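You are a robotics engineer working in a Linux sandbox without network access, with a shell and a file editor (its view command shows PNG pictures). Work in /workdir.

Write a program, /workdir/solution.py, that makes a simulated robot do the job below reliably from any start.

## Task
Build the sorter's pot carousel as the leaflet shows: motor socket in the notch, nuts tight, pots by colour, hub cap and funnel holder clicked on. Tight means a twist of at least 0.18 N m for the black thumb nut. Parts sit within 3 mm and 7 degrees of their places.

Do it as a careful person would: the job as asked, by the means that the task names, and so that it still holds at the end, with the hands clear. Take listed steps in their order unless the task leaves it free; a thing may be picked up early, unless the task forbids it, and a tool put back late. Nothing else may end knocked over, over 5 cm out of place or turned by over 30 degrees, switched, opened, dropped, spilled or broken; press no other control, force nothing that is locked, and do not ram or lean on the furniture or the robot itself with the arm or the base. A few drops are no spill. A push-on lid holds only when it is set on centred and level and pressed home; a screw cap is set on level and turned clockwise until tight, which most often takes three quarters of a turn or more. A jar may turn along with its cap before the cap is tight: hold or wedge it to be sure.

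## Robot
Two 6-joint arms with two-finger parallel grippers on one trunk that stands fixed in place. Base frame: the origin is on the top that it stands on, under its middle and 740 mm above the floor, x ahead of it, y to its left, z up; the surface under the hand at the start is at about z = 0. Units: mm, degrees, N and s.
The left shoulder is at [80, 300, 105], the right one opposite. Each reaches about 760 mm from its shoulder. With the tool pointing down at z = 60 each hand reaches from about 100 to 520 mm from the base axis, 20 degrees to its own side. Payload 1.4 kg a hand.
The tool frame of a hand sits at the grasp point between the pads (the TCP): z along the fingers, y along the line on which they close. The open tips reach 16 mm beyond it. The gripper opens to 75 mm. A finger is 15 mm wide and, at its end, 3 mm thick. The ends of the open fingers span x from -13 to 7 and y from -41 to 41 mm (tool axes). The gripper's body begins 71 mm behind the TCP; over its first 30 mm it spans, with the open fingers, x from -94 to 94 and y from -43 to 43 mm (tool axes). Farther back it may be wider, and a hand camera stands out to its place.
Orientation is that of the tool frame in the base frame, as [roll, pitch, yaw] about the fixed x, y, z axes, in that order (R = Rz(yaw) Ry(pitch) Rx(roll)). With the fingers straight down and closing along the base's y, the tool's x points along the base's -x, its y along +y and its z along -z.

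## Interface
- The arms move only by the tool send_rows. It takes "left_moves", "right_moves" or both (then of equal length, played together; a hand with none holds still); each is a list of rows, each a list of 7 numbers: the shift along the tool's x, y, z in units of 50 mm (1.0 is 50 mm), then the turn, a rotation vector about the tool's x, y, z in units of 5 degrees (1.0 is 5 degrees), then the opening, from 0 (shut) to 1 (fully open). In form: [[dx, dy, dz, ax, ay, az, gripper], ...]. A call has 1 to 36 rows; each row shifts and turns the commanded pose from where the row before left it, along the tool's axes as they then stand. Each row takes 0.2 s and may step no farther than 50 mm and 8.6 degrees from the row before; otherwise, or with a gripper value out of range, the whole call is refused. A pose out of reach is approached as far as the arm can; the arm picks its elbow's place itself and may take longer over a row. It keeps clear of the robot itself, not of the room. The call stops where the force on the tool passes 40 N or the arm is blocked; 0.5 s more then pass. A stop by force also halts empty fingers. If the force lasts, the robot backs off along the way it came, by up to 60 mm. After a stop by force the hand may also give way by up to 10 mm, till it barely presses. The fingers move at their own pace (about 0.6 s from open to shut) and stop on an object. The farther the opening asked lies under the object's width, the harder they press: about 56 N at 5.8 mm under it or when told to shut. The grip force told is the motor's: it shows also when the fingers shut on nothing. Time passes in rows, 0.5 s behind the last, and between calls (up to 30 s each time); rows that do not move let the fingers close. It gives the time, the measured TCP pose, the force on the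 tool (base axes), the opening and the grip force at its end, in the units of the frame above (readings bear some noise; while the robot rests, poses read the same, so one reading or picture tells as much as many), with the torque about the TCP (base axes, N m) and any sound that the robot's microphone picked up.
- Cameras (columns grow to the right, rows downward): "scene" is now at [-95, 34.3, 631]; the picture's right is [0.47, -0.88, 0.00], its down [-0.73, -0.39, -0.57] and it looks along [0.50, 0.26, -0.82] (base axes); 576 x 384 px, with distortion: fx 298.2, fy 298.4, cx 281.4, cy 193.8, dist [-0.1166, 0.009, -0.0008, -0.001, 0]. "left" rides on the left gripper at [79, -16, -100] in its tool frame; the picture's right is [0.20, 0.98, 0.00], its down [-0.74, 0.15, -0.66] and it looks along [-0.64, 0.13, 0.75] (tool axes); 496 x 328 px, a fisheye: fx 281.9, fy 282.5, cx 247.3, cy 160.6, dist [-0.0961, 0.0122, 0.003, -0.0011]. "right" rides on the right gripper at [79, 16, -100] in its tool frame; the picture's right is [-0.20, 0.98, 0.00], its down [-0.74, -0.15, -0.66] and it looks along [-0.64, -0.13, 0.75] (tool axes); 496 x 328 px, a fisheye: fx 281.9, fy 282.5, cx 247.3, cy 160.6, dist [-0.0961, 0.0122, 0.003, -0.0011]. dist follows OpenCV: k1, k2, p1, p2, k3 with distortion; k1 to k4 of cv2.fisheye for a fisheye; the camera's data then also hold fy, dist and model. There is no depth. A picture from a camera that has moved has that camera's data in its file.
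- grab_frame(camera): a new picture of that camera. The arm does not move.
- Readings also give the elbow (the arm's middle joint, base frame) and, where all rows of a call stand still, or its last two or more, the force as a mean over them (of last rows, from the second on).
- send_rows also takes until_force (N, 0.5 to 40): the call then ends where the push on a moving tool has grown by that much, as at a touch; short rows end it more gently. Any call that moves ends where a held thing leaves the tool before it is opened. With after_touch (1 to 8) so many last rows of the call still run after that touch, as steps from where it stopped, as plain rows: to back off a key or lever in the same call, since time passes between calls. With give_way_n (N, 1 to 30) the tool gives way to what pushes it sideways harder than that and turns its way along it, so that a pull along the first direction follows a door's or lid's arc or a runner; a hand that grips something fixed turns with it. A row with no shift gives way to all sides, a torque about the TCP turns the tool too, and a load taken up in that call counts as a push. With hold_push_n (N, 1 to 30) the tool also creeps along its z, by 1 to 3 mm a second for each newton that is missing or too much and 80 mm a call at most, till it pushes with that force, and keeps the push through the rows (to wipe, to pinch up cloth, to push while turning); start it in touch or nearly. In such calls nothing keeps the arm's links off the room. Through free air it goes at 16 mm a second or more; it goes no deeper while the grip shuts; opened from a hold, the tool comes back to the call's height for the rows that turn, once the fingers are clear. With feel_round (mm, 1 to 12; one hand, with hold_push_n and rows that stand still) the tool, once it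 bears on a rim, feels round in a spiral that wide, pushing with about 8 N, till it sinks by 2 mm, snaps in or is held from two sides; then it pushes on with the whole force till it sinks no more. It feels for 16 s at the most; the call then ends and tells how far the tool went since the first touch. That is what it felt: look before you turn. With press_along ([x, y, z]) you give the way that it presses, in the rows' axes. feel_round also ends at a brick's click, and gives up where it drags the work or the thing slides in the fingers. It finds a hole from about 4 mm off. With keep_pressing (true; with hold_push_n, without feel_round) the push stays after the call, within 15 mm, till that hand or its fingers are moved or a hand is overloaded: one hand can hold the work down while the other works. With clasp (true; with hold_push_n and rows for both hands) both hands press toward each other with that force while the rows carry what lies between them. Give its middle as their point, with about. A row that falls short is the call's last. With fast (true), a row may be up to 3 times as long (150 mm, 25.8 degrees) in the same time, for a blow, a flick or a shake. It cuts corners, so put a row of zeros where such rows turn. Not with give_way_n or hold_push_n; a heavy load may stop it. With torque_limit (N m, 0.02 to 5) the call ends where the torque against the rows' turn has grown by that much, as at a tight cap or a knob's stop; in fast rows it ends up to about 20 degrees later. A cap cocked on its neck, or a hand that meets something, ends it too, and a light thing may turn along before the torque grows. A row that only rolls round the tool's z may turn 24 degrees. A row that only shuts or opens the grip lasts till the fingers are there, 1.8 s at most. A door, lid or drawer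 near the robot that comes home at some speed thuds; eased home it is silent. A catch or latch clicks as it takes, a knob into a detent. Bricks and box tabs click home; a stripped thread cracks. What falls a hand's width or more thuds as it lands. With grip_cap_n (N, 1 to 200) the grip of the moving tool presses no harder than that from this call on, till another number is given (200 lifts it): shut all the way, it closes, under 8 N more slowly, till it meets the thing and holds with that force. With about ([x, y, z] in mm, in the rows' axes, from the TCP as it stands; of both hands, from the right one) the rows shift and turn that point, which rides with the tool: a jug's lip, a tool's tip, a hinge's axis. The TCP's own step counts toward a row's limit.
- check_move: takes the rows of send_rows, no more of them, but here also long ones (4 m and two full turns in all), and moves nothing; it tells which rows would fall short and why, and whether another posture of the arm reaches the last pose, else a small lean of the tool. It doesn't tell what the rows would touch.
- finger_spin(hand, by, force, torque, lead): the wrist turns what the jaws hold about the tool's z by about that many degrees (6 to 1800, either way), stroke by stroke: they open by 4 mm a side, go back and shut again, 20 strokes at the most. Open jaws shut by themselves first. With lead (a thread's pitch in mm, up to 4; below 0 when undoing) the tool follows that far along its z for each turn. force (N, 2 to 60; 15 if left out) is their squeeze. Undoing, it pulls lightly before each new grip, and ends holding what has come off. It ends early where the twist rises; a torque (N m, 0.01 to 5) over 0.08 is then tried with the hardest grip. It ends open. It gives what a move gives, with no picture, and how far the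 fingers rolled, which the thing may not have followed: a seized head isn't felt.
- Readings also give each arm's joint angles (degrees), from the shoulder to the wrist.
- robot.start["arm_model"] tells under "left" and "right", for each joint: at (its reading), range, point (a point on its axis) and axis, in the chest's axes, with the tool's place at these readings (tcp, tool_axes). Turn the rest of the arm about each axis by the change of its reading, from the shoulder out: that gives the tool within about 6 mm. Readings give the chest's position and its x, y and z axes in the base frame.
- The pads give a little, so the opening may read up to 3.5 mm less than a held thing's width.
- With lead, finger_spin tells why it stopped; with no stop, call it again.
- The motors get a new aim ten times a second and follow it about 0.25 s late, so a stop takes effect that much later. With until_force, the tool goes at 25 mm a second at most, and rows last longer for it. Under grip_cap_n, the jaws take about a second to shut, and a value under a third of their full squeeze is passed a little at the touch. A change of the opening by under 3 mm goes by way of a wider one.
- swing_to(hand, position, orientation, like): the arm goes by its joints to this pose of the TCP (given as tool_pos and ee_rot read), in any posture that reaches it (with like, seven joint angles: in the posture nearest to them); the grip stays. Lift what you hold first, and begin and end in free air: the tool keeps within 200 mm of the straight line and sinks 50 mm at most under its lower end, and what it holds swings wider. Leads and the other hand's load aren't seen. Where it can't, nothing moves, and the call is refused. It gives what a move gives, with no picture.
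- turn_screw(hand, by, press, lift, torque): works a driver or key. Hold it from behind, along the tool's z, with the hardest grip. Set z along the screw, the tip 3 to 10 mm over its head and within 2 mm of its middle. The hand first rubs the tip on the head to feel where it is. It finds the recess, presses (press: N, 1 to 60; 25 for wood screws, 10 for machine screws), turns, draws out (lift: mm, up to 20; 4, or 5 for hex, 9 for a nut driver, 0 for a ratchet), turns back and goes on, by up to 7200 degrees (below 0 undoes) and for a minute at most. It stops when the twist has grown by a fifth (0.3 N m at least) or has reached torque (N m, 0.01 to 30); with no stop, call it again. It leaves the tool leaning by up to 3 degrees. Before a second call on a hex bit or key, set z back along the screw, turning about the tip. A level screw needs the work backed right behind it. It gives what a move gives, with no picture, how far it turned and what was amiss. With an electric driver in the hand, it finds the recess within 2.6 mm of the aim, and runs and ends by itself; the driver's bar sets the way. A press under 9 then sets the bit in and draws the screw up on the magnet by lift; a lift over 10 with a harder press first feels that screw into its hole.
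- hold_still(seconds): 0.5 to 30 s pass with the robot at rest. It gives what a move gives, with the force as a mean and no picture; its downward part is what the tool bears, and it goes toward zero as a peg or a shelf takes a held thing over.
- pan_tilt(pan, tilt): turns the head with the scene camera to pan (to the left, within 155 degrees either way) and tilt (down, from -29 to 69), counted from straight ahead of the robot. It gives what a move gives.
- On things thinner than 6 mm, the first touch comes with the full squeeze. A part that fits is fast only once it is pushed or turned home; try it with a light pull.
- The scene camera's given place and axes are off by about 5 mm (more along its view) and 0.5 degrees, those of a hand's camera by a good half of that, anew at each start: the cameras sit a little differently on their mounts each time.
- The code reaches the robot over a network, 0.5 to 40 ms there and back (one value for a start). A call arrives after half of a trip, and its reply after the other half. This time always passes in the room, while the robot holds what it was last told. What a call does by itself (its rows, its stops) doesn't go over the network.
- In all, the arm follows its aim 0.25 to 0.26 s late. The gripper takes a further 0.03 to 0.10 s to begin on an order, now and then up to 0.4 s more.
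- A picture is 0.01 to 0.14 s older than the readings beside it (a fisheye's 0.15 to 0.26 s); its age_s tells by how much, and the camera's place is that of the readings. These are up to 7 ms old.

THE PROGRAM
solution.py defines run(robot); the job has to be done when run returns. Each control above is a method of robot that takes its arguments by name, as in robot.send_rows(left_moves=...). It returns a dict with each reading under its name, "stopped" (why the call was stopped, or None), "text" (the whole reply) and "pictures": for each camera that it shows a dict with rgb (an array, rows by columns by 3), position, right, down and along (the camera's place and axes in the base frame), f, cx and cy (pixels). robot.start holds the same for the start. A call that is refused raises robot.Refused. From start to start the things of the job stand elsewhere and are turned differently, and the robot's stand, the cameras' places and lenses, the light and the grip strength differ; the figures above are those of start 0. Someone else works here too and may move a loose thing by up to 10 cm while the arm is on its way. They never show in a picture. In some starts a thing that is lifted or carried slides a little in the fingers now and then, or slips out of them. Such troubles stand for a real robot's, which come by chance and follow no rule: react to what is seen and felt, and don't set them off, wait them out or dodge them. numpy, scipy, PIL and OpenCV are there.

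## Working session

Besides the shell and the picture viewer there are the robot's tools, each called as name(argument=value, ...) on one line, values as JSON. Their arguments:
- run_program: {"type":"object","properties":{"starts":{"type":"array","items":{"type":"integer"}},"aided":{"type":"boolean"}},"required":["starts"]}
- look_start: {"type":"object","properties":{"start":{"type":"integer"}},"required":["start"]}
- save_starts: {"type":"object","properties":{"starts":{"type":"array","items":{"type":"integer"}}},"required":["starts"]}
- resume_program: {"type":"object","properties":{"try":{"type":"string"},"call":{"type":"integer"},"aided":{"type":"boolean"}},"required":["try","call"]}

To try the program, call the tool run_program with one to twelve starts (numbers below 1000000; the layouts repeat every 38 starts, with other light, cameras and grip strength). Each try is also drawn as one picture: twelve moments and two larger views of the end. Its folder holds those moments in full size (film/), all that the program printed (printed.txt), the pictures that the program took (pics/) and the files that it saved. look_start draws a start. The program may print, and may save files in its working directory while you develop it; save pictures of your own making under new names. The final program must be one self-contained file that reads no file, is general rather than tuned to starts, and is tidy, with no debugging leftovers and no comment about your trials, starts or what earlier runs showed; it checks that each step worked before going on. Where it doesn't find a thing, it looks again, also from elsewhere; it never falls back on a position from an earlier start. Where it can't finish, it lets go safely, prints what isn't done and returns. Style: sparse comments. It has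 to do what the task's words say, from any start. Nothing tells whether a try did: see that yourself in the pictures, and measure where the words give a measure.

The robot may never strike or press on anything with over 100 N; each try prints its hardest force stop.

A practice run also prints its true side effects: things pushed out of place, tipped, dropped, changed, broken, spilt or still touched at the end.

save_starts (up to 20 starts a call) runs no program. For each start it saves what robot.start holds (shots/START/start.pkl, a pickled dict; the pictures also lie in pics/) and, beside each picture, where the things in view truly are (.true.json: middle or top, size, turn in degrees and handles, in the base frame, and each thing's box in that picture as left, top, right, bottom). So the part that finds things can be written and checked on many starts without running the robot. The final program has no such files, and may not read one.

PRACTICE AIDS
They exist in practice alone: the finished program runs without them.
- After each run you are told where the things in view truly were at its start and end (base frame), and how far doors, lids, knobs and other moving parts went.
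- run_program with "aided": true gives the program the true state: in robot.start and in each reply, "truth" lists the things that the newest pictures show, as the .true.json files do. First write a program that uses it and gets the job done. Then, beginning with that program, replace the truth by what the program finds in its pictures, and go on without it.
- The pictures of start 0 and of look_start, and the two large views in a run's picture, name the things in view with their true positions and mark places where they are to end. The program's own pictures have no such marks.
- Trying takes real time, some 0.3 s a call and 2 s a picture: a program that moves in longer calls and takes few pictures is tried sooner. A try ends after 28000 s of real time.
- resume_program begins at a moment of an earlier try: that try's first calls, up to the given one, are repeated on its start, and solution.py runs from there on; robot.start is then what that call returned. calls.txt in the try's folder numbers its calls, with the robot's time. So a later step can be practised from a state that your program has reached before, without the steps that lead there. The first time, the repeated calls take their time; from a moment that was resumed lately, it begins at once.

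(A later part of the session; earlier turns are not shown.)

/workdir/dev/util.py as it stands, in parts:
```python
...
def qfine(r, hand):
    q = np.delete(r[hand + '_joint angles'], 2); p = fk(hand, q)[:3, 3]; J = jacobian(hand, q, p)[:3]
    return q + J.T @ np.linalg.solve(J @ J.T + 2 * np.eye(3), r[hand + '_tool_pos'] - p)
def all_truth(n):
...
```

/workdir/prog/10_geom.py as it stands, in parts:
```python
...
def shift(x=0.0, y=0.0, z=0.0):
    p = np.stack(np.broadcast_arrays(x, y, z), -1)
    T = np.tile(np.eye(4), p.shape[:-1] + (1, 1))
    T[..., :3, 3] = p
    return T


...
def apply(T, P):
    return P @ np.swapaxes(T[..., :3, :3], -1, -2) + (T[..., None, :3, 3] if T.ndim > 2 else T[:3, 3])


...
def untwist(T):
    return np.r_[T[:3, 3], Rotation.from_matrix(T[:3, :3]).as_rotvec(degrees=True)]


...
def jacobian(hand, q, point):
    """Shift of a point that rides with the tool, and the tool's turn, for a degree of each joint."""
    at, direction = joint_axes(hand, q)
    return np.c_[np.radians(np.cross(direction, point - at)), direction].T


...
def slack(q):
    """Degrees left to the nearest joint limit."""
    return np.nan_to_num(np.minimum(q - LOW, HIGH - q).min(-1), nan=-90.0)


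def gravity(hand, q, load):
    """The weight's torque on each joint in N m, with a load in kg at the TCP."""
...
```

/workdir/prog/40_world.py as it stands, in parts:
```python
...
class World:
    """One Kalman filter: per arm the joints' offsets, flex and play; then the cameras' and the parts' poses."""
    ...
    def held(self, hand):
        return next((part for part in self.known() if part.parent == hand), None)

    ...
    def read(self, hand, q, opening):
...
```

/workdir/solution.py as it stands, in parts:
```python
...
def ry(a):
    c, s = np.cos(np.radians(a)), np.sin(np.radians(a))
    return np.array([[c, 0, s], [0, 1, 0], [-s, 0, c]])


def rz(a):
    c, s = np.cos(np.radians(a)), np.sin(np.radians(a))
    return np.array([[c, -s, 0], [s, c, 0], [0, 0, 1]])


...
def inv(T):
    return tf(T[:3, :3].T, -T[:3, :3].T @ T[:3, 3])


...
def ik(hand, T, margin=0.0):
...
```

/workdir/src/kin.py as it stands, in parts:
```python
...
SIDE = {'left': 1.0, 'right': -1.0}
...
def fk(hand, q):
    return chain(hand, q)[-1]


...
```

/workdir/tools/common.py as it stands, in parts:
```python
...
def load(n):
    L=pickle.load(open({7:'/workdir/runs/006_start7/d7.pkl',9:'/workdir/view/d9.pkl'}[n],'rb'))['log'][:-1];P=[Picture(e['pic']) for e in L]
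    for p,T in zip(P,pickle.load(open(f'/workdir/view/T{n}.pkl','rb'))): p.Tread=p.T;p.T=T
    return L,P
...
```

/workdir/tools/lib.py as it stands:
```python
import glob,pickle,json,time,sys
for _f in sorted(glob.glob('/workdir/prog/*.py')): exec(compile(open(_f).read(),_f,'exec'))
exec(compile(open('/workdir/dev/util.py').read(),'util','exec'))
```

```bash
cd /workdir && ls runs/009_start7 && head -c 3000 runs/009_start7/calls.txt && cat solution.py | tail -60
```

```text
calls.txt
d.pkl
film
film.png
pics
printed.txt
solution.py
1 0.8 s swing_to
2 1.7 s swing_to
3 3.2 s send_rows
4 3.9 s send_rows
5 4.7 s send_rows
6 5.4 s send_rows
7 6.1 s send_rows
8 6.8 s send_rows
9 7.6 s send_rows
10 8.3 s send_rows
11 9.0 s send_rows
12 9.7 s send_rows
13 10.5 s send_rows
14 11.2 s send_rows
15 11.9 s send_rows
16 12.6 s send_rows
17 13.4 s send_rows
18 14.1 s send_rows
19 14.8 s send_rows
20 15.5 s send_rows
21 16.2 s send_rows
22 17.0 s send_rows
23 17.7 s send_rows
24 18.5 s send_rows
25 19.2 s send_rows
26 20.0 s send_rows
27 23.5 s hold_still
28 27.0 s hold_still
29 30.5 s hold_still
30 31.4 s send_rows
31 31.4 s grab_frame
32 32.4 s send_rows
33 32.4 s grab_frame
34 33.3 s send_rows
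35 33.4 s grab_frame
36 34.3 s send_rows
37 34.3 s grab_frame
38 35.2 s send_rows
39 35.2 s grab_frame
40 36.2 s send_rows
41 36.2 s grab_frame
42 37.2 s send_rows
43 37.2 s grab_frame
44 38.1 s send_rows
45 38.2 s grab_frame
46 39.1 s send_rows
47 39.1 s grab_frame
48 40.0 s send_rows
49 40.0 s grab_frame
50 41.1 s send_rows
51 41.1 s grab_frame
52 42.0 s send_rows
53 42.0 s grab_frame
54 45.2 s send_rows
55 48.5 s send_rows
56 51.6 s send_rows
57 55.0 s send_rows
58 58.1 s send_rows
59 61.6 s send_rows
60 64.7 s send_rows
61 68.0 s send_rows
                Ts=[T]+[fk(h,a+(b-a)*(i+1)/n) for i in range(n)]
                D=[inv(x)@y for x,y in zip(Ts,Ts[1:])]
                if all(np.linalg.norm(d[:3,3])<40 and np.linalg.norm(rotvec(d))<8 for d in D): break
                n+=1
            rows+=[[*(d[:3,3]/50).tolist(),*(rotvec(d)/5).tolist(),s.g[h]] for d in D];a=b;T=Ts[-1]
        rows+=[[0,0,0,0,0,0,s.g[h]]]*hold
        for i in range(0,len(rows),36): s.r=s.robot.send_rows(**{h+'_moves':rows[i:i+36]},**kw)
        s.qc[h]=a;s.rec(h,'rows')
    def shot(s,c,tag=''):
        r=s.robot.grab_frame(camera=c)
        s.log.append(dict(cam=c,tag=tag,pic=r['pictures'][c],truth=r.get('truth'),r={a:b for a,b in s.r.items() if a not in('pictures','text')},qc=dict(s.qc)))
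    def save(s,name): pickle.dump(dict(log=s.log,moves=s.moves),open(name,'wb'))
def obstacles(truth):
    obs=[]
    for t in truth:
        if 'size' not in t: continue
        T=tf(rz(t['yaw']),t['centre']);hs=np.array(t['size'])/2
        if t['name']=='carousel base':
            obs+=[(T@tf(None,(0,0,-84)),np.array([110,70,10])),(T@tf(None,(-25,0,-65)),np.array([60,25,30])),(T@tf(None,(85,0,0)),np.array([20,20,94]))]
        elif 'leaflet' not in t['name']: obs.append((T,hs))
    obs.append((tf(ry(27),(590,200,130)),np.array([6,600,150])))
    obs.append((tf(None,(-40,0,300)),np.array([90,70,400])))
    return obs
def views(h,tgt,n,obs,rng,dist=(120,170),elev=(20,90)):
    c=[]
    for k in range(6000):
        az,el=rng.uniform(-180,180),rng.uniform(*elev)
        d=rz(az)@ry(el)@np.array([1.,0,0])
        x=unit(np.cross([0,0,1],d));R=np.c_[x,np.cross(d,x),d]@rz(rng.uniform(-180,180))@rx(-rng.uniform(10,22))
        q=ik(h,tf(R,np.array(tgt)-d*rng.uniform(*dist))@inv(camT(h)),5)
        if q is not None and abs(q[0])<100 and clear(h,q,obs)>14: c.append((d,q))
        if len(c)>80: break
    if not c: return []
    out=[max(c,key=lambda e:-e[0][2])]
    while len(out)<min(n,len(c)): out.append(max(c,key=lambda e:min(np.linalg.norm(e[0]-o[0]) for o in out)))
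    return [o[1] for o in out]

def run(robot):
    d=Dev(robot);h='left';obs=obstacles(robot.start['truth'])
    b=[t for t in robot.start['truth'] if t['name']=='carousel base'][0]
    c=np.array(b['centre']);c[2]=130
    T=tf(rz(20)@ry(-12)@DOWN,(c[0]-20,c[1]+90,140));q0=ik(h,T,3);print(q0)
    d.path(h,plan(h,d.qc[h],q0,obs,10,np.random.default_rng(0)))
    def go(q,shot=False,hold=0):
        d.path(h,[q],hold=hold)
        if shot: d.shot(h,'lash')
    sg=np.array([1,1,1,1,1,1.])
    go(q0-2*sg)
    for a in (-1.5,-1,-.8,-.6,-.4,-.2,0,.1,.2,.3,.4,.5,.6,1,0,-.4,-.6,-.8,-1,-1.1,-1.2,-1.3): go(q0+a*sg)
    for k in range(3):
        d.r=robot.hold_still(seconds=3);d.rec(h,'hold')
    for j in range(6):
        for s in (1,-1):
            e=np.eye(6)[j]*s
            d.path(h,[q0-4*e,q0+.7*e]);d.shot(h,f'lash{j}{s}')
    rng=np.random.default_rng(1)
    for k in range(8):
        q=q0+rng.normal(0,1,6)*[4,1.5,1.5,4,4,4]
        d.path(h,[q+a*(-1)**i*sg for i,a in enumerate(np.linspace(1.6,.4,10))]+[q]);d.moves[-1]=('dither',)+d.moves[-1][1:]
    d.save('d.pkl')
```

```bash
cd /workdir && cat > tools/t_k.py <<'E'
exec(open('/workdir/tools/lib.py').read())
for f in ['runs/009_start7/d.pkl','runs/006_start7/d7.pkl','view/d9.pkl']:
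    D=pickle.load(open(f,'rb'))
    M=D.get('moves',[])
    for h in SIDE:
        X=[];Y=[];G=[]
        for k,hh,qc,q,r in M:
            if hh!=h: continue
            q=qfine(r,h);p=fk(h,q)[:3,3];J=jacobian(h,q,p)
            tau=np.degrees(J[:3]).T@np.array(r[h+'_wrist_force'])/1000+J[3:].T@np.array(r[h+'_ft_torque'])
            if np.abs(qc-q).max()<3: X.append(qc-q);Y.append(tau);G.append(gravity(h,q,0))
        if len(X)<8: continue
        X,Y,G=map(np.array,(X,Y,G))
        print(f,h,len(X))
        for j in range(6):
            A=np.c_[X[:,j],np.ones(len(X)),G[:,j]];c=np.linalg.lstsq(A,Y[:,j],rcond=None)[0]
            print('  J',j+1,'K Nm/rad',np.round(np.degrees(-c[0]),1),'c',c[1:],'res',np.round((Y[:,j]-A@c).std(),3),'sd',np.round(Y[:,j].std(),3),'mean err',np.round(X[:,j].mean(),2),np.round(X[:,j].std(),2), 'g',np.round(G[:,j].mean(),1),np.round(G[:,j].std(),1))
E
python3 tools/t_k.py
```

```text
runs/009_start7/d.pkl left 48
  J 1 K Nm/rad 29.4 c [-0.05  0.  ] res 0.172 sd 0.215 mean err -0.04 0.25 g 0.0 0.0
  J 2 K Nm/rad 35.1 c [-0.71  0.18] res 0.194 sd 0.344 mean err 0.01 0.4 g 4.1 0.6
  J 3 K Nm/rad 56.2 c [11.83 -2.22] res 0.544 sd 0.68 mean err -0.16 0.41 g 5.4 0.0
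  J 4 K Nm/rad 0.9 c [-0.38  1.5 ] res 0.376 sd 0.386 mean err 0.09 0.35 g 0.2 0.1
  J 5 K Nm/rad -13.3 c [0.05 2.35] res 0.138 sd 0.156 mean err -0.02 0.31 g -0.0 0.0
  J 6 K Nm/rad 6.6 c [-0.01  1.89] res 0.06 sd 0.072 mean err 0.0 0.35 g -0.0 0.0
runs/006_start7/d7.pkl left 30
  J 1 K Nm/rad 27.5 c [-0.07  0.  ] res 0.388 sd 0.428 mean err -0.06 0.38 g 0.0 0.0
  J 2 K Nm/rad -12.8 c [ 0.07 -0.04] res 0.414 sd 0.44 mean err 0.09 0.47 g 4.3 3.9
  J 3 K Nm/rad 78.7 c [-1.24  0.21] res 0.658 sd 1.013 mean err -0.02 0.57 g 5.4 0.4
  J 4 K Nm/rad -12.9 c [-0.12  0.17] res 0.599 sd 0.611 mean err -0.02 0.54 g 0.3 0.5
  J 5 K Nm/rad -5.7 c [0.01 0.25] res 0.211 sd 0.219 mean err -0.04 0.51 g -0.0 0.2
  J 6 K Nm/rad 2.3 c [ 0.04 -0.09] res 0.11 sd 0.112 mean err -0.2 0.54 g 0.0 0.0
runs/006_start7/d7.pkl right 17
  J 1 K Nm/rad 11.6 c [0.08 0.  ] res 0.376 sd 0.379 mean err 0.09 0.24 g 0.0 0.0
  J 2 K Nm/rad 10.9 c [ 0.01 -0.01] res 0.442 sd 0.457 mean err 0.41 0.53 g 7.5 1.9
  J 3 K Nm/rad 71.7 c [ 1.72 -0.3 ] res 0.895 sd 1.041 mean err 0.09 0.42 g 5.2 0.4
  J 4 K Nm/rad -36.8 c [0.02 0.05] res 0.641 sd 0.7 mean err 0.19 0.44 g 0.2 0.5
  J 5 K Nm/rad -2.9 c [0.   0.04] res 0.11 sd 0.112 mean err -0.03 0.42 g -0.0 0.2
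  J 6 K Nm/rad 0.0 c [0.02 0.66] res 0.086 sd 0.087 mean err 0.28 0.31 g 0.0 0.0
view/d9.pkl left 18
  J 1 K Nm/rad 7.4 c [0. 0.] res 0.345 sd 0.346 mean err -0.02 0.24 g 0.0 0.0
  J 2 K Nm/rad -17.4 c [-0.19  0.02] res 0.449 sd 0.469 mean err -0.01 0.43 g 5.1 3.0
  J 3 K Nm/rad 35.0 c [ 1.66 -0.32] res 0.792 sd 0.888 mean err 0.15 0.72 g 5.9 0.6
  J 4 K Nm/rad -4.6 c [-0.23  0.12] res 0.702 sd 0.706 mean err -0.07 0.57 g 0.9 0.5
  J 5 K Nm/rad -2.8 c [-0.   -0.24] res 0.101 sd 0.109 mean err -0.07 0.36 g 0.0 0.2
  J 6 K Nm/rad -2.2 c [-0.03 -0.2 ] res 0.092 sd 0.095 mean err -0.16 0.43 g -0.0 0.0
view/d9.pkl right 15
  J 1 K Nm/rad 24.0 c [0.2 0. ] res 0.308 sd 0.329 mean err 0.07 0.28 g 0.0 0.0
  J 2 K Nm/rad 8.1 c [-0.   -0.03] res 0.495 sd 0.51 mean err 0.18 0.67 g 7.5 2.7
  J 3 K Nm/rad 50.4 c [ 3.03 -0.58] res 0.697 sd 0.909 mean err 0.15 0.47 g 5.3 0.5
  J 4 K Nm/rad 6.5 c [ 0.04 -0.11] res 0.56 sd 0.57 mean err 0.1 0.63 g 0.5 0.6
  J 5 K Nm/rad -5.8 c [-0.02  0.01] res 0.185 sd 0.19 mean err 0.03 0.44 g 0.1 0.3
  J 6 K Nm/rad 2.4 c [ 0.04 -1.28] res 0.077 sd 0.092 mean err 0.19 0.38 g -0.0 0.0
```

```bash
cd /workdir && cat > prog/60_arm.py <<'E'


# ---------------------------------------------------------------- moving a soft arm

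STIFFNESS = np.radians([80, 80, 80, 30, 15, 10])
FRICTION = np.array([0.3, 0.5, 0.6, 0.5, 0.35, 0.5])


class Trouble(Exception):
    pass


def take_readings(world, reply):
    for hand in SIDE:
        q = np.delete(reply[f'{hand}_joint angles'], 2)
        p = fk(hand, q)[:3, 3]
        J = jacobian(hand, q, p)[:3]
        finer = J.T @ np.linalg.solve(J @ J.T + 2 * np.eye(3), reply[f'{hand}_tool_pos'] - p)
        world.read(hand, q + finer, reply[f'{hand}_opening'])


class Arm:
    """Keeps track of the commanded joint angles (aim), and of how far they have to lead the read ones (sag)."""

    def __init__(self, robot, world, hand):
        self.robot, self.world, self.hand = robot, world, hand
        self.aim, self.bias, self.opening, self.adrift = self.q, np.zeros(6), 75.0, True
        self.reply = robot.start

    @property
    def q(self):
        return self.world.q[self.hand]

    def sag(self, q):
        part = self.world.held(self.hand)
        return self.bias - (gravity(self.hand, q, part.kind.mass if part else 0) - gravity(self.hand, q, 0)) / STIFFNESS

    def note(self, reply):
        self.reply = reply
        take_readings(self.world, reply)

    def send(self, aims, rest=0, **options):
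        """One row to each aim, or more where the step is long. Tells whether all rows ran."""
        poses, last = [fk(self.hand, self.aim)], self.aim
        for aim in [*aims, *[aims[-1] if len(aims) else last] * rest]:
            step = untwist(inv(poses[-1]) @ fk(self.hand, aim))
            n = 1 + int(max(norm(step[:3]) / 46, norm(step[3:]) / 8))
            poses += list(fk(self.hand, np.linspace(last, aim, n + 1)[1:]))
            last = aim
        rows = [[*(untwist(inv(A) @ B) / (50, 50, 50, 5, 5, 5)).tolist(), self.opening / 75] for A, B in zip(poses, poses[1:])]
        for k in range(0, len(rows), 36):
            self.note(self.robot.send_rows(**{f'{self.hand}_moves': rows[k:k + 36]}, **options))
            if self.reply['stopped'] or 'short' in self.reply['text']:
                self.aim, self.adrift = self.q + self.sag(self.q), True
                return False
        self.aim = last
        return True

    def glide(self, waypoints, pace=1.0):
        """Aims that ease from one waypoint to the next."""
        aims, last = [], self.aim
        for q in waypoints:
            poses = fk(self.hand, np.linspace(last, q, 9))
            steps = np.array([untwist(D) for D in inv(poses[:-1]) @ poses[1:]])
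            n = 2 + int(8 * max(norm(steps[:, :3], axis=1).max() / 32, norm(steps[:, 3:], axis=1).max() / 5.5) / pace)
            t = np.linspace(0, 1, n + 1)[1:, None]
            aims += list(last + (q - last) * (t - 0.12 * np.sin(2 * np.pi * t) / 2))
            last = q
        return aims

    def swing(self, aim):
        """Sets the aim outright, which makes it known again."""
        T = fk(self.hand, aim)
        try:
            self.note(self.robot.swing_to(hand=self.hand, position=T[:3, 3].tolist(), like=np.insert(aim, 2, 0).tolist(),
                                          orientation=Rotation.from_matrix(T[:3, :3]).as_euler('xyz', degrees=True).tolist()))
        except self.robot.Refused:
            return False
        self.adrift = bool(self.reply['stopped'])
        self.aim = self.q + self.sag(self.q) if self.adrift else aim
        return not self.adrift
E
cat > mk <<'E'
#!/bin/bash
# ./mk  -> final ; ./mk NAME -> with dev hooks and dev/NAME.py
cd /workdir
if [ -z "$1" ]; then cat prog/*.py > solution.py; else (cat prog/*.py dev/util.py; for n in "$@"; do echo; cat dev/$n.py; done) > solution.py; fi
python3 -c "import ast;ast.parse(open('solution.py').read())" && wc -l solution.py
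E
chmod +x mk
cat > dev/e1.py <<'E'
def run(robot):
    w=World();take_readings(w,robot.start);h='left';a=Arm(robot,w,h);b=Arm(robot,w,'right')
    for x in (a,b): x.swing(x.q+[0,-6,-10,-3,0,0])
    log=[]
    def show(tag,q):
        J=jacobian(h,q,fk(h,q)[:3,3]);print(tag,a.q-q,'xyz',J[:3]@(a.q-q));log.append((tag,q,a.aim,a.q))
    print(robot.check_move(left_moves=[[0,0,1,0,0,0,1]]))
    print(robot.check_move(left_moves=[[7,0,1,0,0,0,1],[0,0,1,0,0,0,1]]))
    print(robot.check_move(left_moves=[[-17,0,1,0,0,0,1]]))
    for T in (shift(300,500,150)@rz(30)@ry(168),shift(380,200,190)@rz(-80)@ry(168)):
        q0=ik(h,T);print('q0',q0)
        a.send(a.glide([q0]))
        rng=np.random.default_rng(0)
        for name,pat in (('dither',[*(np.linspace(3,.8,10)*(-1)**np.arange(10)),0]),('short',[3,-2.4,1.9,-1.5,1.2,-1,0]),('slow',[2.2,2.2,-1.7,-1.7,1.3,1.3,-1,-1,.7,.7,0]),
                         ('side',[-4,-4,-1.5,1,1,1,0]),('ramp',[-3,-3,-2,-1,0,.5,1,1,1,0])):
            for k in range(5):
                q=q0+rng.normal(0,.15,6)
                a.send([q+FRICTION*s for s in pat]);show(name,q)
    # stiffness
    a.opening=0
    for T in (shift(330,560,45)@rz(30)@ry(180),shift(330,560,45)@rz(30)@ry(155),shift(330,560,45)@rz(110)@ry(160)):
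        T=shift(-110,-110,0)@T
        a.send(a.glide([ik(h,shift(0,0,100)@T),ik(h,T)]))
        for dz in (20,30,40,50,60,70):
            ok=a.send(a.glide([ik(h,shift(0,0,-dz)@T)],.4),rest=3);q=a.q;p=apply(fk(h,q),np.array([0,0,16.]))
            J=jacobian(h,q,fk(h,q)[:3,3]);F=np.array(a.reply['left_wrist_force']);tau=np.degrees(J[:3]).T@F/1000+J[3:].T@np.array(a.reply['left_ft_torque'])
            print(dz,ok,p,'F',F,'tau',tau,'d',a.aim-q);log.append(('press',q,a.aim,F,tau))
            if not ok: print(a.reply['text'][:400]);break
        a.send(a.glide([ik(h,shift(0,0,100)@T)]));show('up',a.aim)
    pickle.dump(log,open('e1.pkl','wb'))
E
./mk e1; python3 - <<'E'
exec(open('/workdir/tools/lib.py').read())
for n in (3,16,18,20): print(n,{k:v[:2,3].round() for k,v in all_truth(n).items() if 'pot' in k or 'tray' in k or k=='base'})
E
```

```text
1221 solution.py
3 {'base': array([306., -81.]), 'red pot': array([161., 246.]), 'yellow pot': array([358., 133.]), 'green pot': array([242., 297.]), 'blue pot': array([283., 151.]), 'white tray': array([ 350., -333.]), 'grey tray': array([350., 233.])}
16 {'base': array([259., -95.]), 'red pot': array([182., 225.]), 'yellow pot': array([322., 140.]), 'green pot': array([248., 331.]), 'blue pot': array([111.,  63.]), 'white tray': array([ 350., -333.]), 'grey tray': array([350., 233.])}
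18 {'base': array([215., -42.]), 'red pot': array([110., 167.]), 'yellow pot': array([338., 113.]), 'green pot': array([243., 274.]), 'blue pot': array([262., 129.]), 'white tray': array([ 350., -333.]), 'grey tray': array([350., 233.])}
20 {'base': array([339., -81.]), 'red pot': array([153., 201.]), 'yellow pot': array([380., 112.]), 'green pot': array([ 61., 158.]), 'blue pot': array([300.,  44.]), 'white tray': array([ 350., -333.]), 'grey tray': array([350., 233.])}
```

View /workdir/shots/18/pics/000_scene.png

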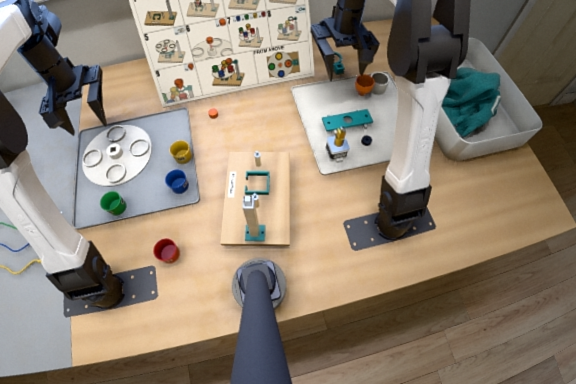

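```bash
cd /workdir && sed -i 's/T=shift(-110,-110,0)@T/T=shift(-130,-500,0)@T/; s/for T in (shift(330,560,45)@rz(30)@ry(180),shift(330,560,45)@rz(30)@ry(155),shift(330,560,45)@rz(110)@ry(160))/for T in (shift(330,560,45)@rz(-60)@ry(180),shift(330,560,45)@rz(-60)@ry(155),shift(330,560,45)@rz(0)@ry(160))/' dev/e1.py && ./mk e1
```

```text
1221 solution.py
```

run_program(starts=[20], aided=true)

```text
start 20: the program ran to its end; ended at 171 s after 80 calls; force stops 1, the hardest at 45 N; side effects: none; picture: runs/010_start20/film.png
truly, at the start (base frame, mm): carousel base middle [364.0, -84.0, 94.0], turned -6.0 degrees; stepper motor middle [282.0, -256.0, 53.0], turned -179.0 degrees; motor plate middle [342.0, -298.0, 15.0], turned -90.0 degrees; turntable middle [388.0, 275.0, 15.0], turned -90.0 degrees; red sorting pot middle [153.0, 201.0, 18.0], turned -101.0 degrees; yellow sorting pot middle [380.0, 112.0, 22.0], turned -146.0 degrees; green sorting pot middle [61.0, 158.0, 18.0], turned 69.0 degrees; blue sorting pot middle [300.0, 44.0, 18.0], turned 6.0 degrees; feed funnel middle [435.0, -360.0, 27.0], turned -63.0 degrees; black thumb nut middle [235.0, -321.0, 11.0], turned -6.0 degrees; black thumb nut middle [265.0, -466.0, 12.0], turned -26.0 degrees; hub cap middle [415.0, 26.0, 8.0], turned -5.0 degrees; funnel holder middle [527.0, -336.0, 10.0], turned 65.0 degrees; white motor tray middle [350.0, -333.0, 20.0], turned -90.0 degrees; grey pot tray middle [350.0, 233.0, 5.0], turned -90.0 degrees; green plug middle [260.0, 432.0, 7.0], turned 180.0 degrees
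truly, at the end (base frame, mm): carousel base middle [364.0, -84.0, 94.0], turned -6.0 degrees; stepper motor middle [282.0, -256.0, 53.0], turned -179.0 degrees; motor plate middle [342.0, -298.0, 15.0], turned -90.0 degrees; turntable middle [388.0, 275.0, 15.0], turned -90.0 degrees; red sorting pot middle [153.0, 201.0, 18.0], turned -101.0 degrees; yellow sorting pot middle [380.0, 112.0, 22.0], turned -146.0 degrees; green sorting pot middle [61.0, 158.0, 18.0], turned 69.0 degrees; blue sorting pot middle [300.0, 44.0, 18.0], turned 6.0 degrees; feed funnel middle [435.0, -360.0, 27.0], turned -63.0 degrees; black thumb nut middle [235.0, -321.0, 11.0], turned -6.0 degrees; black thumb nut middle [265.0, -466.0, 12.0], turned -26.0 degrees; hub cap middle [415.0, 26.0, 8.0], turned -5.0 degrees; funnel holder middle [527.0, -336.0, 10.0], turned 65.0 degrees; white motor tray middle [350.0, -333.0, 20.0], turned -90.0 degrees; grey pot tray middle [350.0, 233.0, 5.0], turned -90.0 degrees; carousel leaflet middle [610.0, -50.0, 133.0], turned -90.0 degrees
3.35 -0.15  0.03 -0.01] d [-0.58  1.2   1.72 -2.37  0.38 -0.32]
50 True [197.12  55.46   1.  ] F [ 1.2 -1.2 20.5] tau [-0.13 -5.46 -4.44  0.46  0.01 -0.01] d [-0.65  2.37  2.56 -4.17  0.42 -0.33]
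60 True [196.94  55.98   0.3 ] F [ 0.1 -0.6 26.1] tau [ 0.07 -6.79 -5.14  0.93 -0.05  0.01] d [-0.66  3.77  3.14 -5.89  0.36 -0.41]
70 True [195.8   57.18  -1.99] F [-0.5 -0.8 29.9] tau [ 0.24 -7.78 -5.81  1.09 -0.17  0.04] d [-0.71  4.74  3.79 -7.85  0.4  -0.42]
up [ 0.4   0.39  2.34 -2.01 -0.29 -0.08] xyz [ -2.47  -1.14 -11.79]
20 True [200.93  51.19   8.28] F [-0.1 -0.5  1.3] tau [ 0.08 -0.32 -0.46 -0.12 -0.08  0.04] d [-0.76  0.04 -0.79  1.42 -0.24 -0.76]
30 True [200.77  51.36   6.63] F [-2.   1.9 10.8] tau [ 0.19 -2.36 -2.02  0.14 -0.08  0.04] d [-0.74  1.04  0.45 -0.82 -0.19 -0.77]
40 True [200.6   51.17   6.1 ] F [-3.9  4.5 22.2] tau [ 0.29 -4.93 -4.15  0.23 -0.16  0.08] d [-0.8   2.55  1.46 -2.96 -0.21 -0.76]
50 True [200.26  52.05   2.93] F [-6.2  7.9 29.6] tau [ 0.35 -6.43 -4.79  0.73 -0.19  0.11] d [-0.78  3.69  2.3  -5.07 -0.23 -0.76]
60 False [198.6   52.88   7.07] F [-2.3  1.9  3.1] tau [ 0.31 -0.47  0.14  0.54 -0.16  0.03] d [0. 0. 0. 0. 0. 0.]
time: 154.1
left_tool_pos: [195.2, 59.0, 21.5]
left_ee_rot: [-179.5, 25.8, 120.1]
left_wrist_force: [-2.3, 1.9, 3.1]
left_ft_torque: [0.09, 0.02, -0.01]
left_opening: 0.0
left_finger_force: 0.1
left_joint angles: [60.5, -7.8, 0.0, 137.4, 24.6, 89.8, 0.5]
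left_elbow: [52.0, 314.2, 367.1]
right_tool_pos: [435.7, -294.2, 199.8]
right_ee_rot: [179.4, 17.8, 179.9]
right_wrist_force: [1.3, -1.1, 1.8]
ri
up [ 0.13  0.63  1.75 -1.81  0.06  0.25] xyz [  0.08  -1.39 -10.48]
20 True [205.48  56.88   9.41] F [-0.7  0.4  0.9] tau [ 0.09 -0.15  0.03  0.17 -0.11  0.  ] d [-0.4  -0.12 -0.08  0.65 -0.23 -0.59]
30 True [205.58  56.09   5.19] F [ 0.1 -1.   8.7] tau [ 0.09 -2.27 -2.44 -0.34  0.02  0.06] d [-0.43  0.29  0.94 -0.8  -0.21 -0.69]
40 True [205.51  56.06   4.63] F [-3.   0.6 16.8] tau [ 0.62 -4.08 -3.44  0.21 -0.15 -0.03] d [-0.42  1.71  1.81 -2.58 -0.12 -0.2 ]
50 True [205.34  55.89   4.13] F [-3.1  1.8 24.8] tau [ 0.42 -5.96 -4.99  0.37  0.   -0.05] d [-0.5   3.02  2.86 -4.69 -0.13  0.11]
60 True [204.64  56.71   1.21] F [-5.1  3.8 30.1] tau [ 0.64 -7.07 -5.32  0.91 -0.06 -0.15] d [-0.54  4.11  3.58 -6.65 -0.11  0.11]
70 True [203.75  58.46  -0.89] F [-7.4  5.7 37.4] tau [ 0.92 -8.59 -6.04  1.5  -0.21 -0.23] d [-0.54  5.39  4.36 -8.98 -0.07  0.61]
up [ 0.13  0.57  1.9  -1.66  0.01 -0.01] xyz [ -0.47  -0.33 -11.  ]
```

```bash
cd /workdir && head -c 7000 runs/010_start20/printed.txt
```

```text
{'stopped': None, 'text': 'every row is in reach', 'every row is in reach': '', 'truth': [{'name': 'carousel base', 'centre': [364.0, -84.0, 94.0], 'size': [220.0, 140.0, 187.0], 'yaw': -6.0, 'tilt': 0, 'foot_top_z': [0.0, 187.0]}, {'name': 'stepper motor', 'centre': [282.0, -256.0, 53.0], 'size': [42.0, 49.0, 97.0], 'yaw': -179.0, 'tilt': 0, 'foot_top_z': [4.0, 101.0]}, {'name': 'motor plate', 'centre': [342.0, -298.0, 15.0], 'size': [124.0, 42.0, 6.0], 'yaw': -90.0, 'tilt': 0, 'foot_top_z': [12.0, 18.0]}, {'name': 'turntable', 'centre': [388.0, 275.0, 15.0], 'size': [176.0, 176.0, 22.0], 'yaw': -90.0, 'tilt': 0, 'foot_top_z': [4.0, 26.0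]}, {'name': 'red sorting pot', 'centre': [153.0, 201.0, 18.0], 'size': [46.0, 44.0, 36.0], 'yaw': -101.0, 'tilt': 0, 'foot_top_z': [0.0, 36.0]}, {'name': 'yellow sorting pot', 'centre': [380.0, 112.0, 22.0], 'size': [46.0, 44.0, 36.0], 'yaw': -146.0, 'tilt': 0, 'foot_top_z': [4.0, 40.0]}, {'name': 'green sorting pot', 'centre': [61.0, 158.0, 18.0], 'size': [46.0, 44.0, 36.0], 'yaw': 69.0, 'tilt': 0, 'foot_top_z': [0.0, 36.0]}, {'name': 'blue sorting pot', 'centre': [300.0, 44.0, 18.0], 'size': [46.0, 44.0, 36.0], 'yaw': 6.0, 'tilt': 0, 'foot_top_z': [0.0, 36.0]}, {'name': 'feed funnel', 'centre': [435.0, -360.0, 27.0], 'size': [48.0, 48.0, 46.0], 'yaw': -63.0, 'tilt': 0, 'foot_top_z': [4.0, 50.0]}, {'name': 'black thumb nut', 'centre': [235.0, -321.0, 11.0], 'size': [26.0, 26.0, 14.0], 'yaw': -6.0, 'tilt': 0, 'foot_top_z': [4.0, 18.0]}, {'name': 'black thumb nut', 'centre': [265.0, -466.0, 12.0], 'size': [26.0, 26.0, 14.0], 'yaw': -26.0, 'tilt': 8, 'foot_top_z': [3.0, 21.0]}, {'name': 'hub cap', 'centre': [415.0, 26.0, 8.0], 'size': [24.0, 24.0, 16.0], 'yaw': -5.0, 'tilt': 0, 'foot_top_z': [0.0, 16.0]}, {'name': 'funnel holder', 'centre': [527.0, -336.0, 10.0], 'size': [91.0, 54.0, 20.0], 'yaw': 65.0, 'tilt': 0, 'foot_top_z': [0.0, 20.0]}, {'name': 'white motor tray', 'centre': [350.0, -333.0, 20.0], 'size': [290.0, 280.0, 40.0], 'yaw': -90.0, 'tilt': 0, 'foot_top_z': [0.0, 40.0]}, {'name': 'grey pot tray', 'centre': [350.0, 233.0, 5.0], 'size': [290.0, 280.0, 10.0], 'yaw': -90.0, 'tilt': 0, 'foot_top_z': [0.0, 10.0]}, {'name': 'green plug', 'centre': [260.0, 432.0, 7.0], 'size': [16.0, 14.0, 52.0], 'yaw': 180.0, 'tilt': 90, 'foot_top_z': [0.0, 14.0]}], 'pictures': {}}
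{'stopped': None, 'text': "left hand would fall short: row 1, 2 (row 1: the arm would meet the robot's body; short by 115.0 mm and 0.0 degrees; no clear posture reaches the last pose from here)", 'left hand would fall short': "row 1, 2 (row 1: the arm would meet the robot's body; short by 115.0 mm and 0.0 degrees; no clear posture reaches the last pose from here)", 'truth': [{'name': 'carousel base', 'centre': [364.0, -84.0, 94.0], 'size': [220.0, 140.0, 187.0], 'yaw': -6.0, 'tilt': 0, 'foot_top_z': [0.0, 187.0]}, {'name': 'stepper motor', 'centre': [282.0, -256.0, 53.0], 'size': [42.0, 49.0, 97.0], 'yaw': -179.0, 'tilt': 0, 'foot_top_z': [4.0, 101.0]}, {'name': 'motor plate', 'centre': [342.0, -298.0, 15.0], 'size': [124.0, 42.0, 6.0], 'yaw': -90.0, 'tilt': 0, 'foot_top_z': [12.0, 18.0]}, {'name': 'turntable', 'centre': [388.0, 275.0, 15.0], 'size': [176.0, 176.0, 22.0], 'yaw': -90.0, 'tilt': 0, 'foot_top_z': [4.0, 26.0]}, {'name': 'red sorting pot', 'centre': [153.0, 201.0, 18.0], 'size': [46.0, 44.0, 36.0], 'yaw': -101.0, 'tilt': 0, 'foot_top_z': [0.0, 36.0]}, {'name': 'yellow sorting pot', 'centre': [380.0, 112.0, 22.0], 'size': [46.0, 44.0, 36.0], 'yaw': -146.0, 'tilt': 0, 'foot_top_z': [4.0, 40.0]}, {'name': 'green sorting pot', 'centre': [61.0, 158.0, 18.0], 'size': [46.0, 44.0, 36.0], 'yaw': 69.0, 'tilt': 0, 'foot_top_z': [0.0, 36.0]}, {'name': 'blue sorting pot', 'centre': [300.0, 44.0, 18.0], 'size': [46.0, 44.0, 36.0], 'yaw': 6.0, 'tilt': 0, 'foot_top_z': [0.0, 36.0]}, {'name': 'feed funnel', 'centre': [435.0, -360.0, 27.0], 'size': [48.0, 48.0, 46.0], 'yaw': -63.0, 'tilt': 0, 'foot_top_z': [4.0, 50.0]}, {'name': 'black thumb nut', 'centre': [235.0, -321.0, 11.0], 'size': [26.0, 26.0, 14.0], 'yaw': -6.0, 'tilt': 0, 'foot_top_z': [4.0, 18.0]}, {'name': 'black thumb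 nut', 'centre': [265.0, -466.0, 12.0], 'size': [26.0, 26.0, 14.0], 'yaw': -26.0, 'tilt': 8, 'foot_top_z': [3.0, 21.0]}, {'name': 'hub cap', 'centre': [415.0, 26.0, 8.0], 'size': [24.0, 24.0, 16.0], 'yaw': -5.0, 'tilt': 0, 'foot_top_z': [0.0, 16.0]}, {'name': 'funnel holder', 'centre': [527.0, -336.0, 10.0], 'size': [91.0, 54.0, 20.0], 'yaw': 65.0, 'tilt': 0, 'foot_top_z': [0.0, 20.0]}, {'name': 'white motor tray', 'centre': [350.0, -333.0, 20.0], 'size': [290.0, 280.0, 40.0], 'yaw': -90.0, 'tilt': 0, 'foot_top_z': [0.0, 40.0]}, {'name': 'grey pot tray', 'centre': [350.0, 233.0, 5.0], 'size': [290.0, 280.0, 10.0], 'yaw': -90.0, 'tilt': 0, 'foot_top_z': [0.0, 10.0]}, {'name': 'green plug', 'centre': [260.0, 432.0, 7.0], 'size': [16.0, 14.0, 52.0], 'yaw': 180.0, 'tilt': 90, 'foot_top_z': [0.0, 14.0]}], 'pictures': {}}
{'stopped': None, 'text': 'left hand would fall short: row 1 (row 1: joint 4 at its end (1 is at the shoulder); short by 806.0 mm and 0.0 degrees; no clear posture reaches the last pose from here)', 'left hand would fall short': 'row 1 (row 1: joint 4 at its end (1 is at the shoulder); short by 806.0 mm and 0.0 degrees; no clear posture reaches the last pose from here)', 'truth': [{'name': 'carousel base', 'centre': [364.0, -84.0, 94.0], 'size': [220.0, 140.0, 187.0], 'yaw': -6.0, 'tilt': 0, 'foot_top_z': [0.0, 187.0]}, {'name': 'stepper motor', 'centre': [282.0, -256.0, 53.0], 'size': [42.0, 49.0, 97.0], 'yaw': -179.0, 'tilt': 0, 'foot_top_z': [4.0, 101.0]}, {'name': 'motor plate', 'centre': [342.0, -298.0, 15.0], 'size': [124.0, 42.0, 6.0], 'yaw': -90.0, 'tilt': 0, 'foot_top_z': [12.0, 18.0]}, {'name': 'turntable', 'centre': [388.0, 275.0, 15.0], 'size': [176.0, 176.0, 22.0], 'yaw': -90.0, 'tilt': 0, 'foot_top_z': [4.0, 26.0]}, {'name': 'red sorting pot', 'centre':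 [153.0, 201.0, 18.0], 'size': [46.0, 44.0, 36.0], 'yaw': -101.0, 'tilt': 0, 'foot_top_z': [0.0, 36.0]}, {'name': 'yellow sorting pot', 'centre': [380.0, 112.0, 22.0], 'size': [46.0, 44.0, 36.0], 'yaw': -146.0, 'tilt': 0, 'foot_top_z': [4.0, 40.0]}, {'name': 'green sorting pot', 'centre': [61.0, 158.0, 18.0], 'size': [46.0, 44.0, 36.0], 'yaw': 69.0, 'tilt': 0, 'foot_top_z': [0.0, 36.0]}, {'name': 'blue sorting pot', 'centre': [300.0, 44.0, 18.0], 'size': [46.0, 44.0, 36.0], 'yaw': 6.0, 'tilt': 0, 'foot_top_z': [0.0, 36.0]}, {'name': 'feed funnel', 'centre': [435.0, -360.0, 27.0], 'size': [48.0, 48.0, 46.0], 'yaw': -63.0, 'tilt': 0, 'foot_top_z': [4.0, 50.0]}, {'name': 'black thumb nut', 'centre': [235.0, -321.0, 11.0], 'size': [26.0, 26.0, 14.0], 'yaw': -6.0, 'tilt': 0, 'foot_top_z': [4.0, 18.0]}, {'name': 'black thumb nut', 'centre': [265.0, -466.0, 12.0], 'size': [26.0, 26.0, 14.0], 'yaw': -26.0, 'tilt': 8, 'foot_top_z': [3.0, 21.0]}, {'name': 'hub cap', 'centre': [415.0, 26.0, 8.0], 'size': [24.0, 24.0, 16.0], 'yaw': -5.0,
```

```bash
cd /workdir && tail -n +4 runs/010_start20/printed.txt | head -62 | cut -c1-170
```

```text
q0 [-39.55   7.58  89.91  70.67  88.02  -9.34]
dither [ 0.03  0.26 -0.11  0.2  -0.14 -0.21] xyz [ 0.1  -0.43 -0.86]
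dither [ 0.05  0.09  0.09  0.   -0.03 -0.06] xyz [ 0.02 -0.41 -0.87]
dither [-0.04  0.22 -0.01 -0.1  -0.02 -0.02] xyz [ 0.4   0.53 -1.1 ]
dither [ 0.04 -0.1   0.08  0.06  0.05  0.1 ] xyz [-0.4  -0.53  0.11]
dither [0.09 0.01 0.18 0.05 0.   0.12] xyz [-0.32 -0.99 -0.85]
short [-0.07  0.14  0.08 -0.07 -0.17 -0.21] xyz [ 0.07  0.11 -1.07]
short [ 0.13  0.11  0.23 -0.3   0.08  0.11] xyz [ 0.7  -0.14 -1.56]
short [ 0.1   0.    0.26 -0.21  0.08 -0.06] xyz [ 0.1  -0.25 -1.14]
short [ 0.09  0.22  0.06 -0.15 -0.13 -0.06] xyz [ 0.94 -0.27 -1.38]
short [ 0.05 -0.12  0.42 -0.19  0.05  0.14] xyz [-0.53 -0.77 -1.29]
slow [ 0.04  0.03  0.09 -0.06  0.01  0.18] xyz [ 0.13 -0.31 -0.52]
slow [0.15 0.16 0.02 0.06 0.1  0.13] xyz [ 0.23 -0.63 -0.89]
slow [ 0.2   0.11  0.32 -0.26  0.07  0.1 ] xyz [ 0.55 -0.78 -1.97]
slow [0.09 0.07 0.08 0.   0.1  0.21] xyz [ 0.   -0.48 -0.73]
slow [ 0.23  0.1  -0.05  0.11  0.1   0.19] xyz [ 0.49 -1.   -0.32]
side [-0.08 -0.25  0.35 -0.23 -0.17 -0.11] xyz [-0.43 -0.32 -0.31]
side [ 0.13  0.03  0.34 -0.03 -0.1  -0.  ] xyz [-0.21 -1.47 -1.68]
side [ 0.1  -0.03  0.23 -0.18 -0.03  0.25] xyz [ 0.39 -0.72 -0.86]
side [ 0.12  0.07  0.46 -0.11  0.07  0.22] xyz [-0.59 -1.25 -2.4 ]
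side [ 0.09  0.26  0.13 -0.14 -0.02  0.06] xyz [ 0.59 -0.27 -1.9 ]
ramp [ 0.08  0.06  0.19  0.09 -0.18  0.25] xyz [-0.12 -1.55 -1.15]
ramp [-0.09 -0.05  0.33 -0.12 -0.19  0.01] xyz [-0.55 -0.55 -1.22]
ramp [ 0.14  0.06  0.32 -0.03 -0.06  0.18] xyz [-0.18 -1.5  -1.78]
ramp [ 0.28 -0.07  0.36 -0.1  -0.07  0.18] xyz [ 0.4  -2.06 -1.23]
ramp [ 0.07  0.16  0.41  0.09 -0.09  0.28] xyz [-0.87 -1.81 -2.68]
q0 [ 18.62  15.67  70.5   88.02  79.48 -60.84]
dither [ 0.25 -0.24  1.58 -0.75  0.6   0.58] xyz [-2.04  0.79 -5.29]
dither [ 0.45 -0.03  3.01 -0.3   0.63  1.04] xyz [ -8.24   1.61 -12.59]
dither [ 0.46 -0.71  2.5  -1.71  0.08  0.19] xyz [-1.86 -2.06 -6.61]
dither [ 0.5  -0.86  2.51 -1.7   0.12  0.09] xyz [-2.18 -2.01 -5.85]
dither [ 0.45 -0.99  2.52 -1.66  0.08  0.21] xyz [-2.56 -1.79 -5.14]
short [ 0.42 -0.75  2.41 -1.7  -0.01 -0.01] xyz [-1.64 -2.08 -6.03]
short [ 0.46 -0.87  2.51 -1.59  0.21  0.32] xyz [-2.63 -1.37 -5.82]
short [ 0.39 -0.91  2.47 -1.83 -0.01  0.25] xyz [-1.66 -2.01 -5.37]
short [ 0.37 -0.68  2.33 -1.53  0.04  0.14] xyz [-2.01 -1.54 -6.06]
short [ 0.48 -0.69  2.72 -1.86  0.09  0.23] xyz [-1.98 -2.12 -7.7 ]
slow [ 0.42 -1.01  2.92 -1.75 -0.02  0.18] xyz [-3.38 -1.61 -6.79]
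slow [ 0.25 -1.12  2.47 -1.58 -0.1   0.04] xyz [-2.68 -0.96 -4.28]
slow [ 0.44 -0.56  2.13 -1.52  0.01  0.2 ] xyz [-1.54 -2.23 -5.9 ]
slow [ 0.49 -0.69  2.44 -1.53 -0.04  0.01] xyz [-2.56 -2.32 -6.48]
slow [ 0.28 -0.84  2.32 -1.42 -0.08  0.09] xyz [-2.55 -1.15 -5.13]
side [ 0.4  -1.11  2.86 -1.6  -0.11  0.19] xyz [-4.03 -1.58 -6.01]
side [ 0.38 -1.13  2.7  -1.73 -0.17  0.39] xyz [-3.21 -1.96 -5.18]
side [ 0.57 -1.34  2.97 -1.79  0.04  0.35] xyz [-4.13 -2.15 -5.14]
side [ 0.38 -0.92  2.3  -1.42  0.04  0.21] xyz [-2.73 -1.42 -4.59]
side [ 0.45 -1.04  2.72 -1.7  -0.    0.17] xyz [-3.09 -1.83 -5.75]
ramp [ 0.25 -0.93  2.56 -1.7  -0.06  0.26] xyz [-2.27 -1.1  -5.71]
ramp [ 0.3  -0.97  2.68 -1.59 -0.24  0.1 ] xyz [-3.21 -1.58 -5.97]
ramp [ 0.12 -1.11  2.69 -1.65 -0.29  0.27] xyz [-3.11 -0.73 -5.28]
ramp [ 0.34 -0.96  2.73 -1.59 -0.05  0.18] xyz [-3.36 -1.23 -6.21]
ramp [ 0.25 -1.13  2.87 -1.6  -0.07  0.08] xyz [-3.65 -0.55 -5.92]
20 True [197.56  55.73   7.72] F [0.4 0.7 1.1] tau [-0.18 -0.22 -0.04  0.18  0.05 -0.04] d [-0.59 -0.09 -0.1   0.72  0.38 -0.22]
30 True [197.77  55.83   2.31] F [ 0.9 -1.3  6.1] tau [-0.05 -1.71 -1.68 -0.11 -0.01  0.01] d [-0.52  0.29  0.54 -0.31  0.4  -0.32]
40 True [197.57  55.6    1.78] F [ 1.7 -2.5 12.5] tau [-0.07 -3.46 -3.35 -0.15  0.03 -0.01] d [-0.58  1.2   1.72 -2.37  0.38 -0.32]
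50 True [197.12  55.46   1.  ] F [ 1.2 -1.2 20.5] tau [-0.13 -5.46 -4.44  0.46  0.01 -0.01] d [-0.65  2.37  2.56 -4.17  0.42 -0.33]
60 True [196.94  55.98   0.3 ] F [ 0.1 -0.6 26.1] tau [ 0.07 -6.79 -5.14  0.93 -0.05  0.01] d [-0.66  3.77  3.14 -5.89  0.36 -0.41]
70 True [195.8   57.18  -1.99] F [-0.5 -0.8 29.9] tau [ 0.24 -7.78 -5.81  1.09 -0.17  0.04] d [-0.71  4.74  3.79 -7.85  0.4  -0.42]
up [ 0.4   0.39  2.34 -2.01 -0.29 -0.08] xyz [ -2.47  -1.14 -11.79]
20 True [200.93  51.19   8.28] F [-0.1 -0.5  1.3] tau [ 0.08 -0.32 -0.46 -0.12 -0.08  0.04] d [-0.76  0.04 -0.79  1.42 -0.24 -0.76]
30 True [200.77  51.36   6.63] F [-2.   1.9 10.8] tau [ 0.19 -2.36 -2.02  0.14 -0.08  0.04] d [-0.74  1.04  0.45 -0.82 -0.19 -0.77]
40 True [200.6   51.17   6.1 ] F [-3.9  4.5 22.2] tau [ 0.29 -4.93 -4.15  0.23 -0.16  0.08] d [-0.8   2.55  1.46 -2.96 -0.21 -0.76]
```

```bash
cd /workdir
python3 - <<'E'
import re
p='/workdir/prog/60_arm.py';s=open(p).read()
s=s.replace("[80, 80, 80, 30, 15, 10]","[80, 80, 80, 10, 10, 10]")
s=s.replace("""        for aim in [*aims, *[aims[-1] if len(aims) else last] * rest]:
""","""        for aim in np.clip([*aims, *[aims[-1] if len(aims) else last] * rest], LOW + 0.3, HIGH - 0.3):
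""")
s=s.replace('''    def glide(self, waypoints, pace=1.0):
        """Aims that ease from one waypoint to the next."""
        aims, last = [], self.aim
        for q in waypoints:
            poses = fk(self.hand, np.linspace(last, q, 9))
            steps = np.array([untwist(D) for D in inv(poses[:-1]) @ poses[1:]])
            n = 2 + int(8 * max(norm(steps[:, :3], axis=1).max() / 32, norm(steps[:, 3:], axis=1).max() / 5.5) / pace)
            t = np.linspace(0, 1, n + 1)[1:, None]
            aims += list(last + (q - last) * (t - 0.12 * np.sin(2 * np.pi * t) / 2))
            last = q
        return aims
''','''    def glide(self, waypoints, pace=1.0):
        """Aims that take the joints through the waypoints, with a lead for sag and friction."""
        aims, last = [], self.q
        for q in waypoints:
            poses = fk(self.hand, np.linspace(last, q, 9))
            steps = np.array([untwist(D) for D in inv(poses[:-1]) @ poses[1:]])
            n = 1 + int(8 * max(norm(steps[:, :3], axis=1).max() / 30, norm(steps[:, 3:], axis=1).max() / 5.3) / pace)
            t, lead = np.linspace(0, 1, n + 1)[1:, None], 0.8 * FRICTION * np.clip((q - last) / 0.4, -1, 1)
            aims += [p + self.sag(p) + lead for p in last + (q - last) * (t - 0.07 * np.sin(2 * np.pi * t))]
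            last = q
        return aims

    def miss(self, q):
        """The TCP's shift from where it is at these readings."""
        return fk(self.hand, self.q)[:3, 3] - fk(self.hand, q)[:3, 3]

    def settle(self, way, pace=1.0, tolerance=1.5, tries=3):
        """Goes along the waypoints, then rocks the joints ever less so that friction leaves them at the last one."""
        aims, q = self.glide(way, pace), way[-1]
        for _ in range(tries):
            aims += [q + self.sag(q) + k * FRICTION * (1, 1, -1, 1, -1, 1) for k in ROCKING]
            if not self.send(aims, rest=1):
                return False
            aims, self.bias = [], self.bias + np.clip(q - self.q, -1, 1) * np.where(np.abs(q - self.q) > 0.3, 0.8, 0.4)
            if norm(self.miss(q) * (1, 1, 0.5)) < tolerance:
                break
        return True

    def pushing(self, q, point, force, torque=(0, 0, 0)):
        """The aim that makes a point of the tool bear on something with this force and torque at the readings q."""
        J = jacobian(self.hand, q, point)
        return q + self.sag(q) + (np.degrees(J[:3]).T @ force / 1000 + J[3:].T @ torque) / STIFFNESS

    def grip(self, opening):
        self.opening = opening
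        return self.send([], rest=2)
''')
s=s.replace("FRICTION = np.array([0.3, 0.5, 0.6, 0.5, 0.35, 0.5])\n","FRICTION = np.array([0.3, 0.5, 0.6, 0.5, 0.35, 0.5])\nROCKING = (2.0, 2.0, -1.7, -1.7, 1.3, 1.3, -1.0, -1.0, 0.7, 0)\n")
open(p,'w').write(s)
E
sed -n 1,5p prog/60_arm.py
```

```text
# ---------------------------------------------------------------- moving a soft arm

STIFFNESS = np.radians([80, 80, 80, 10, 10, 10])
```

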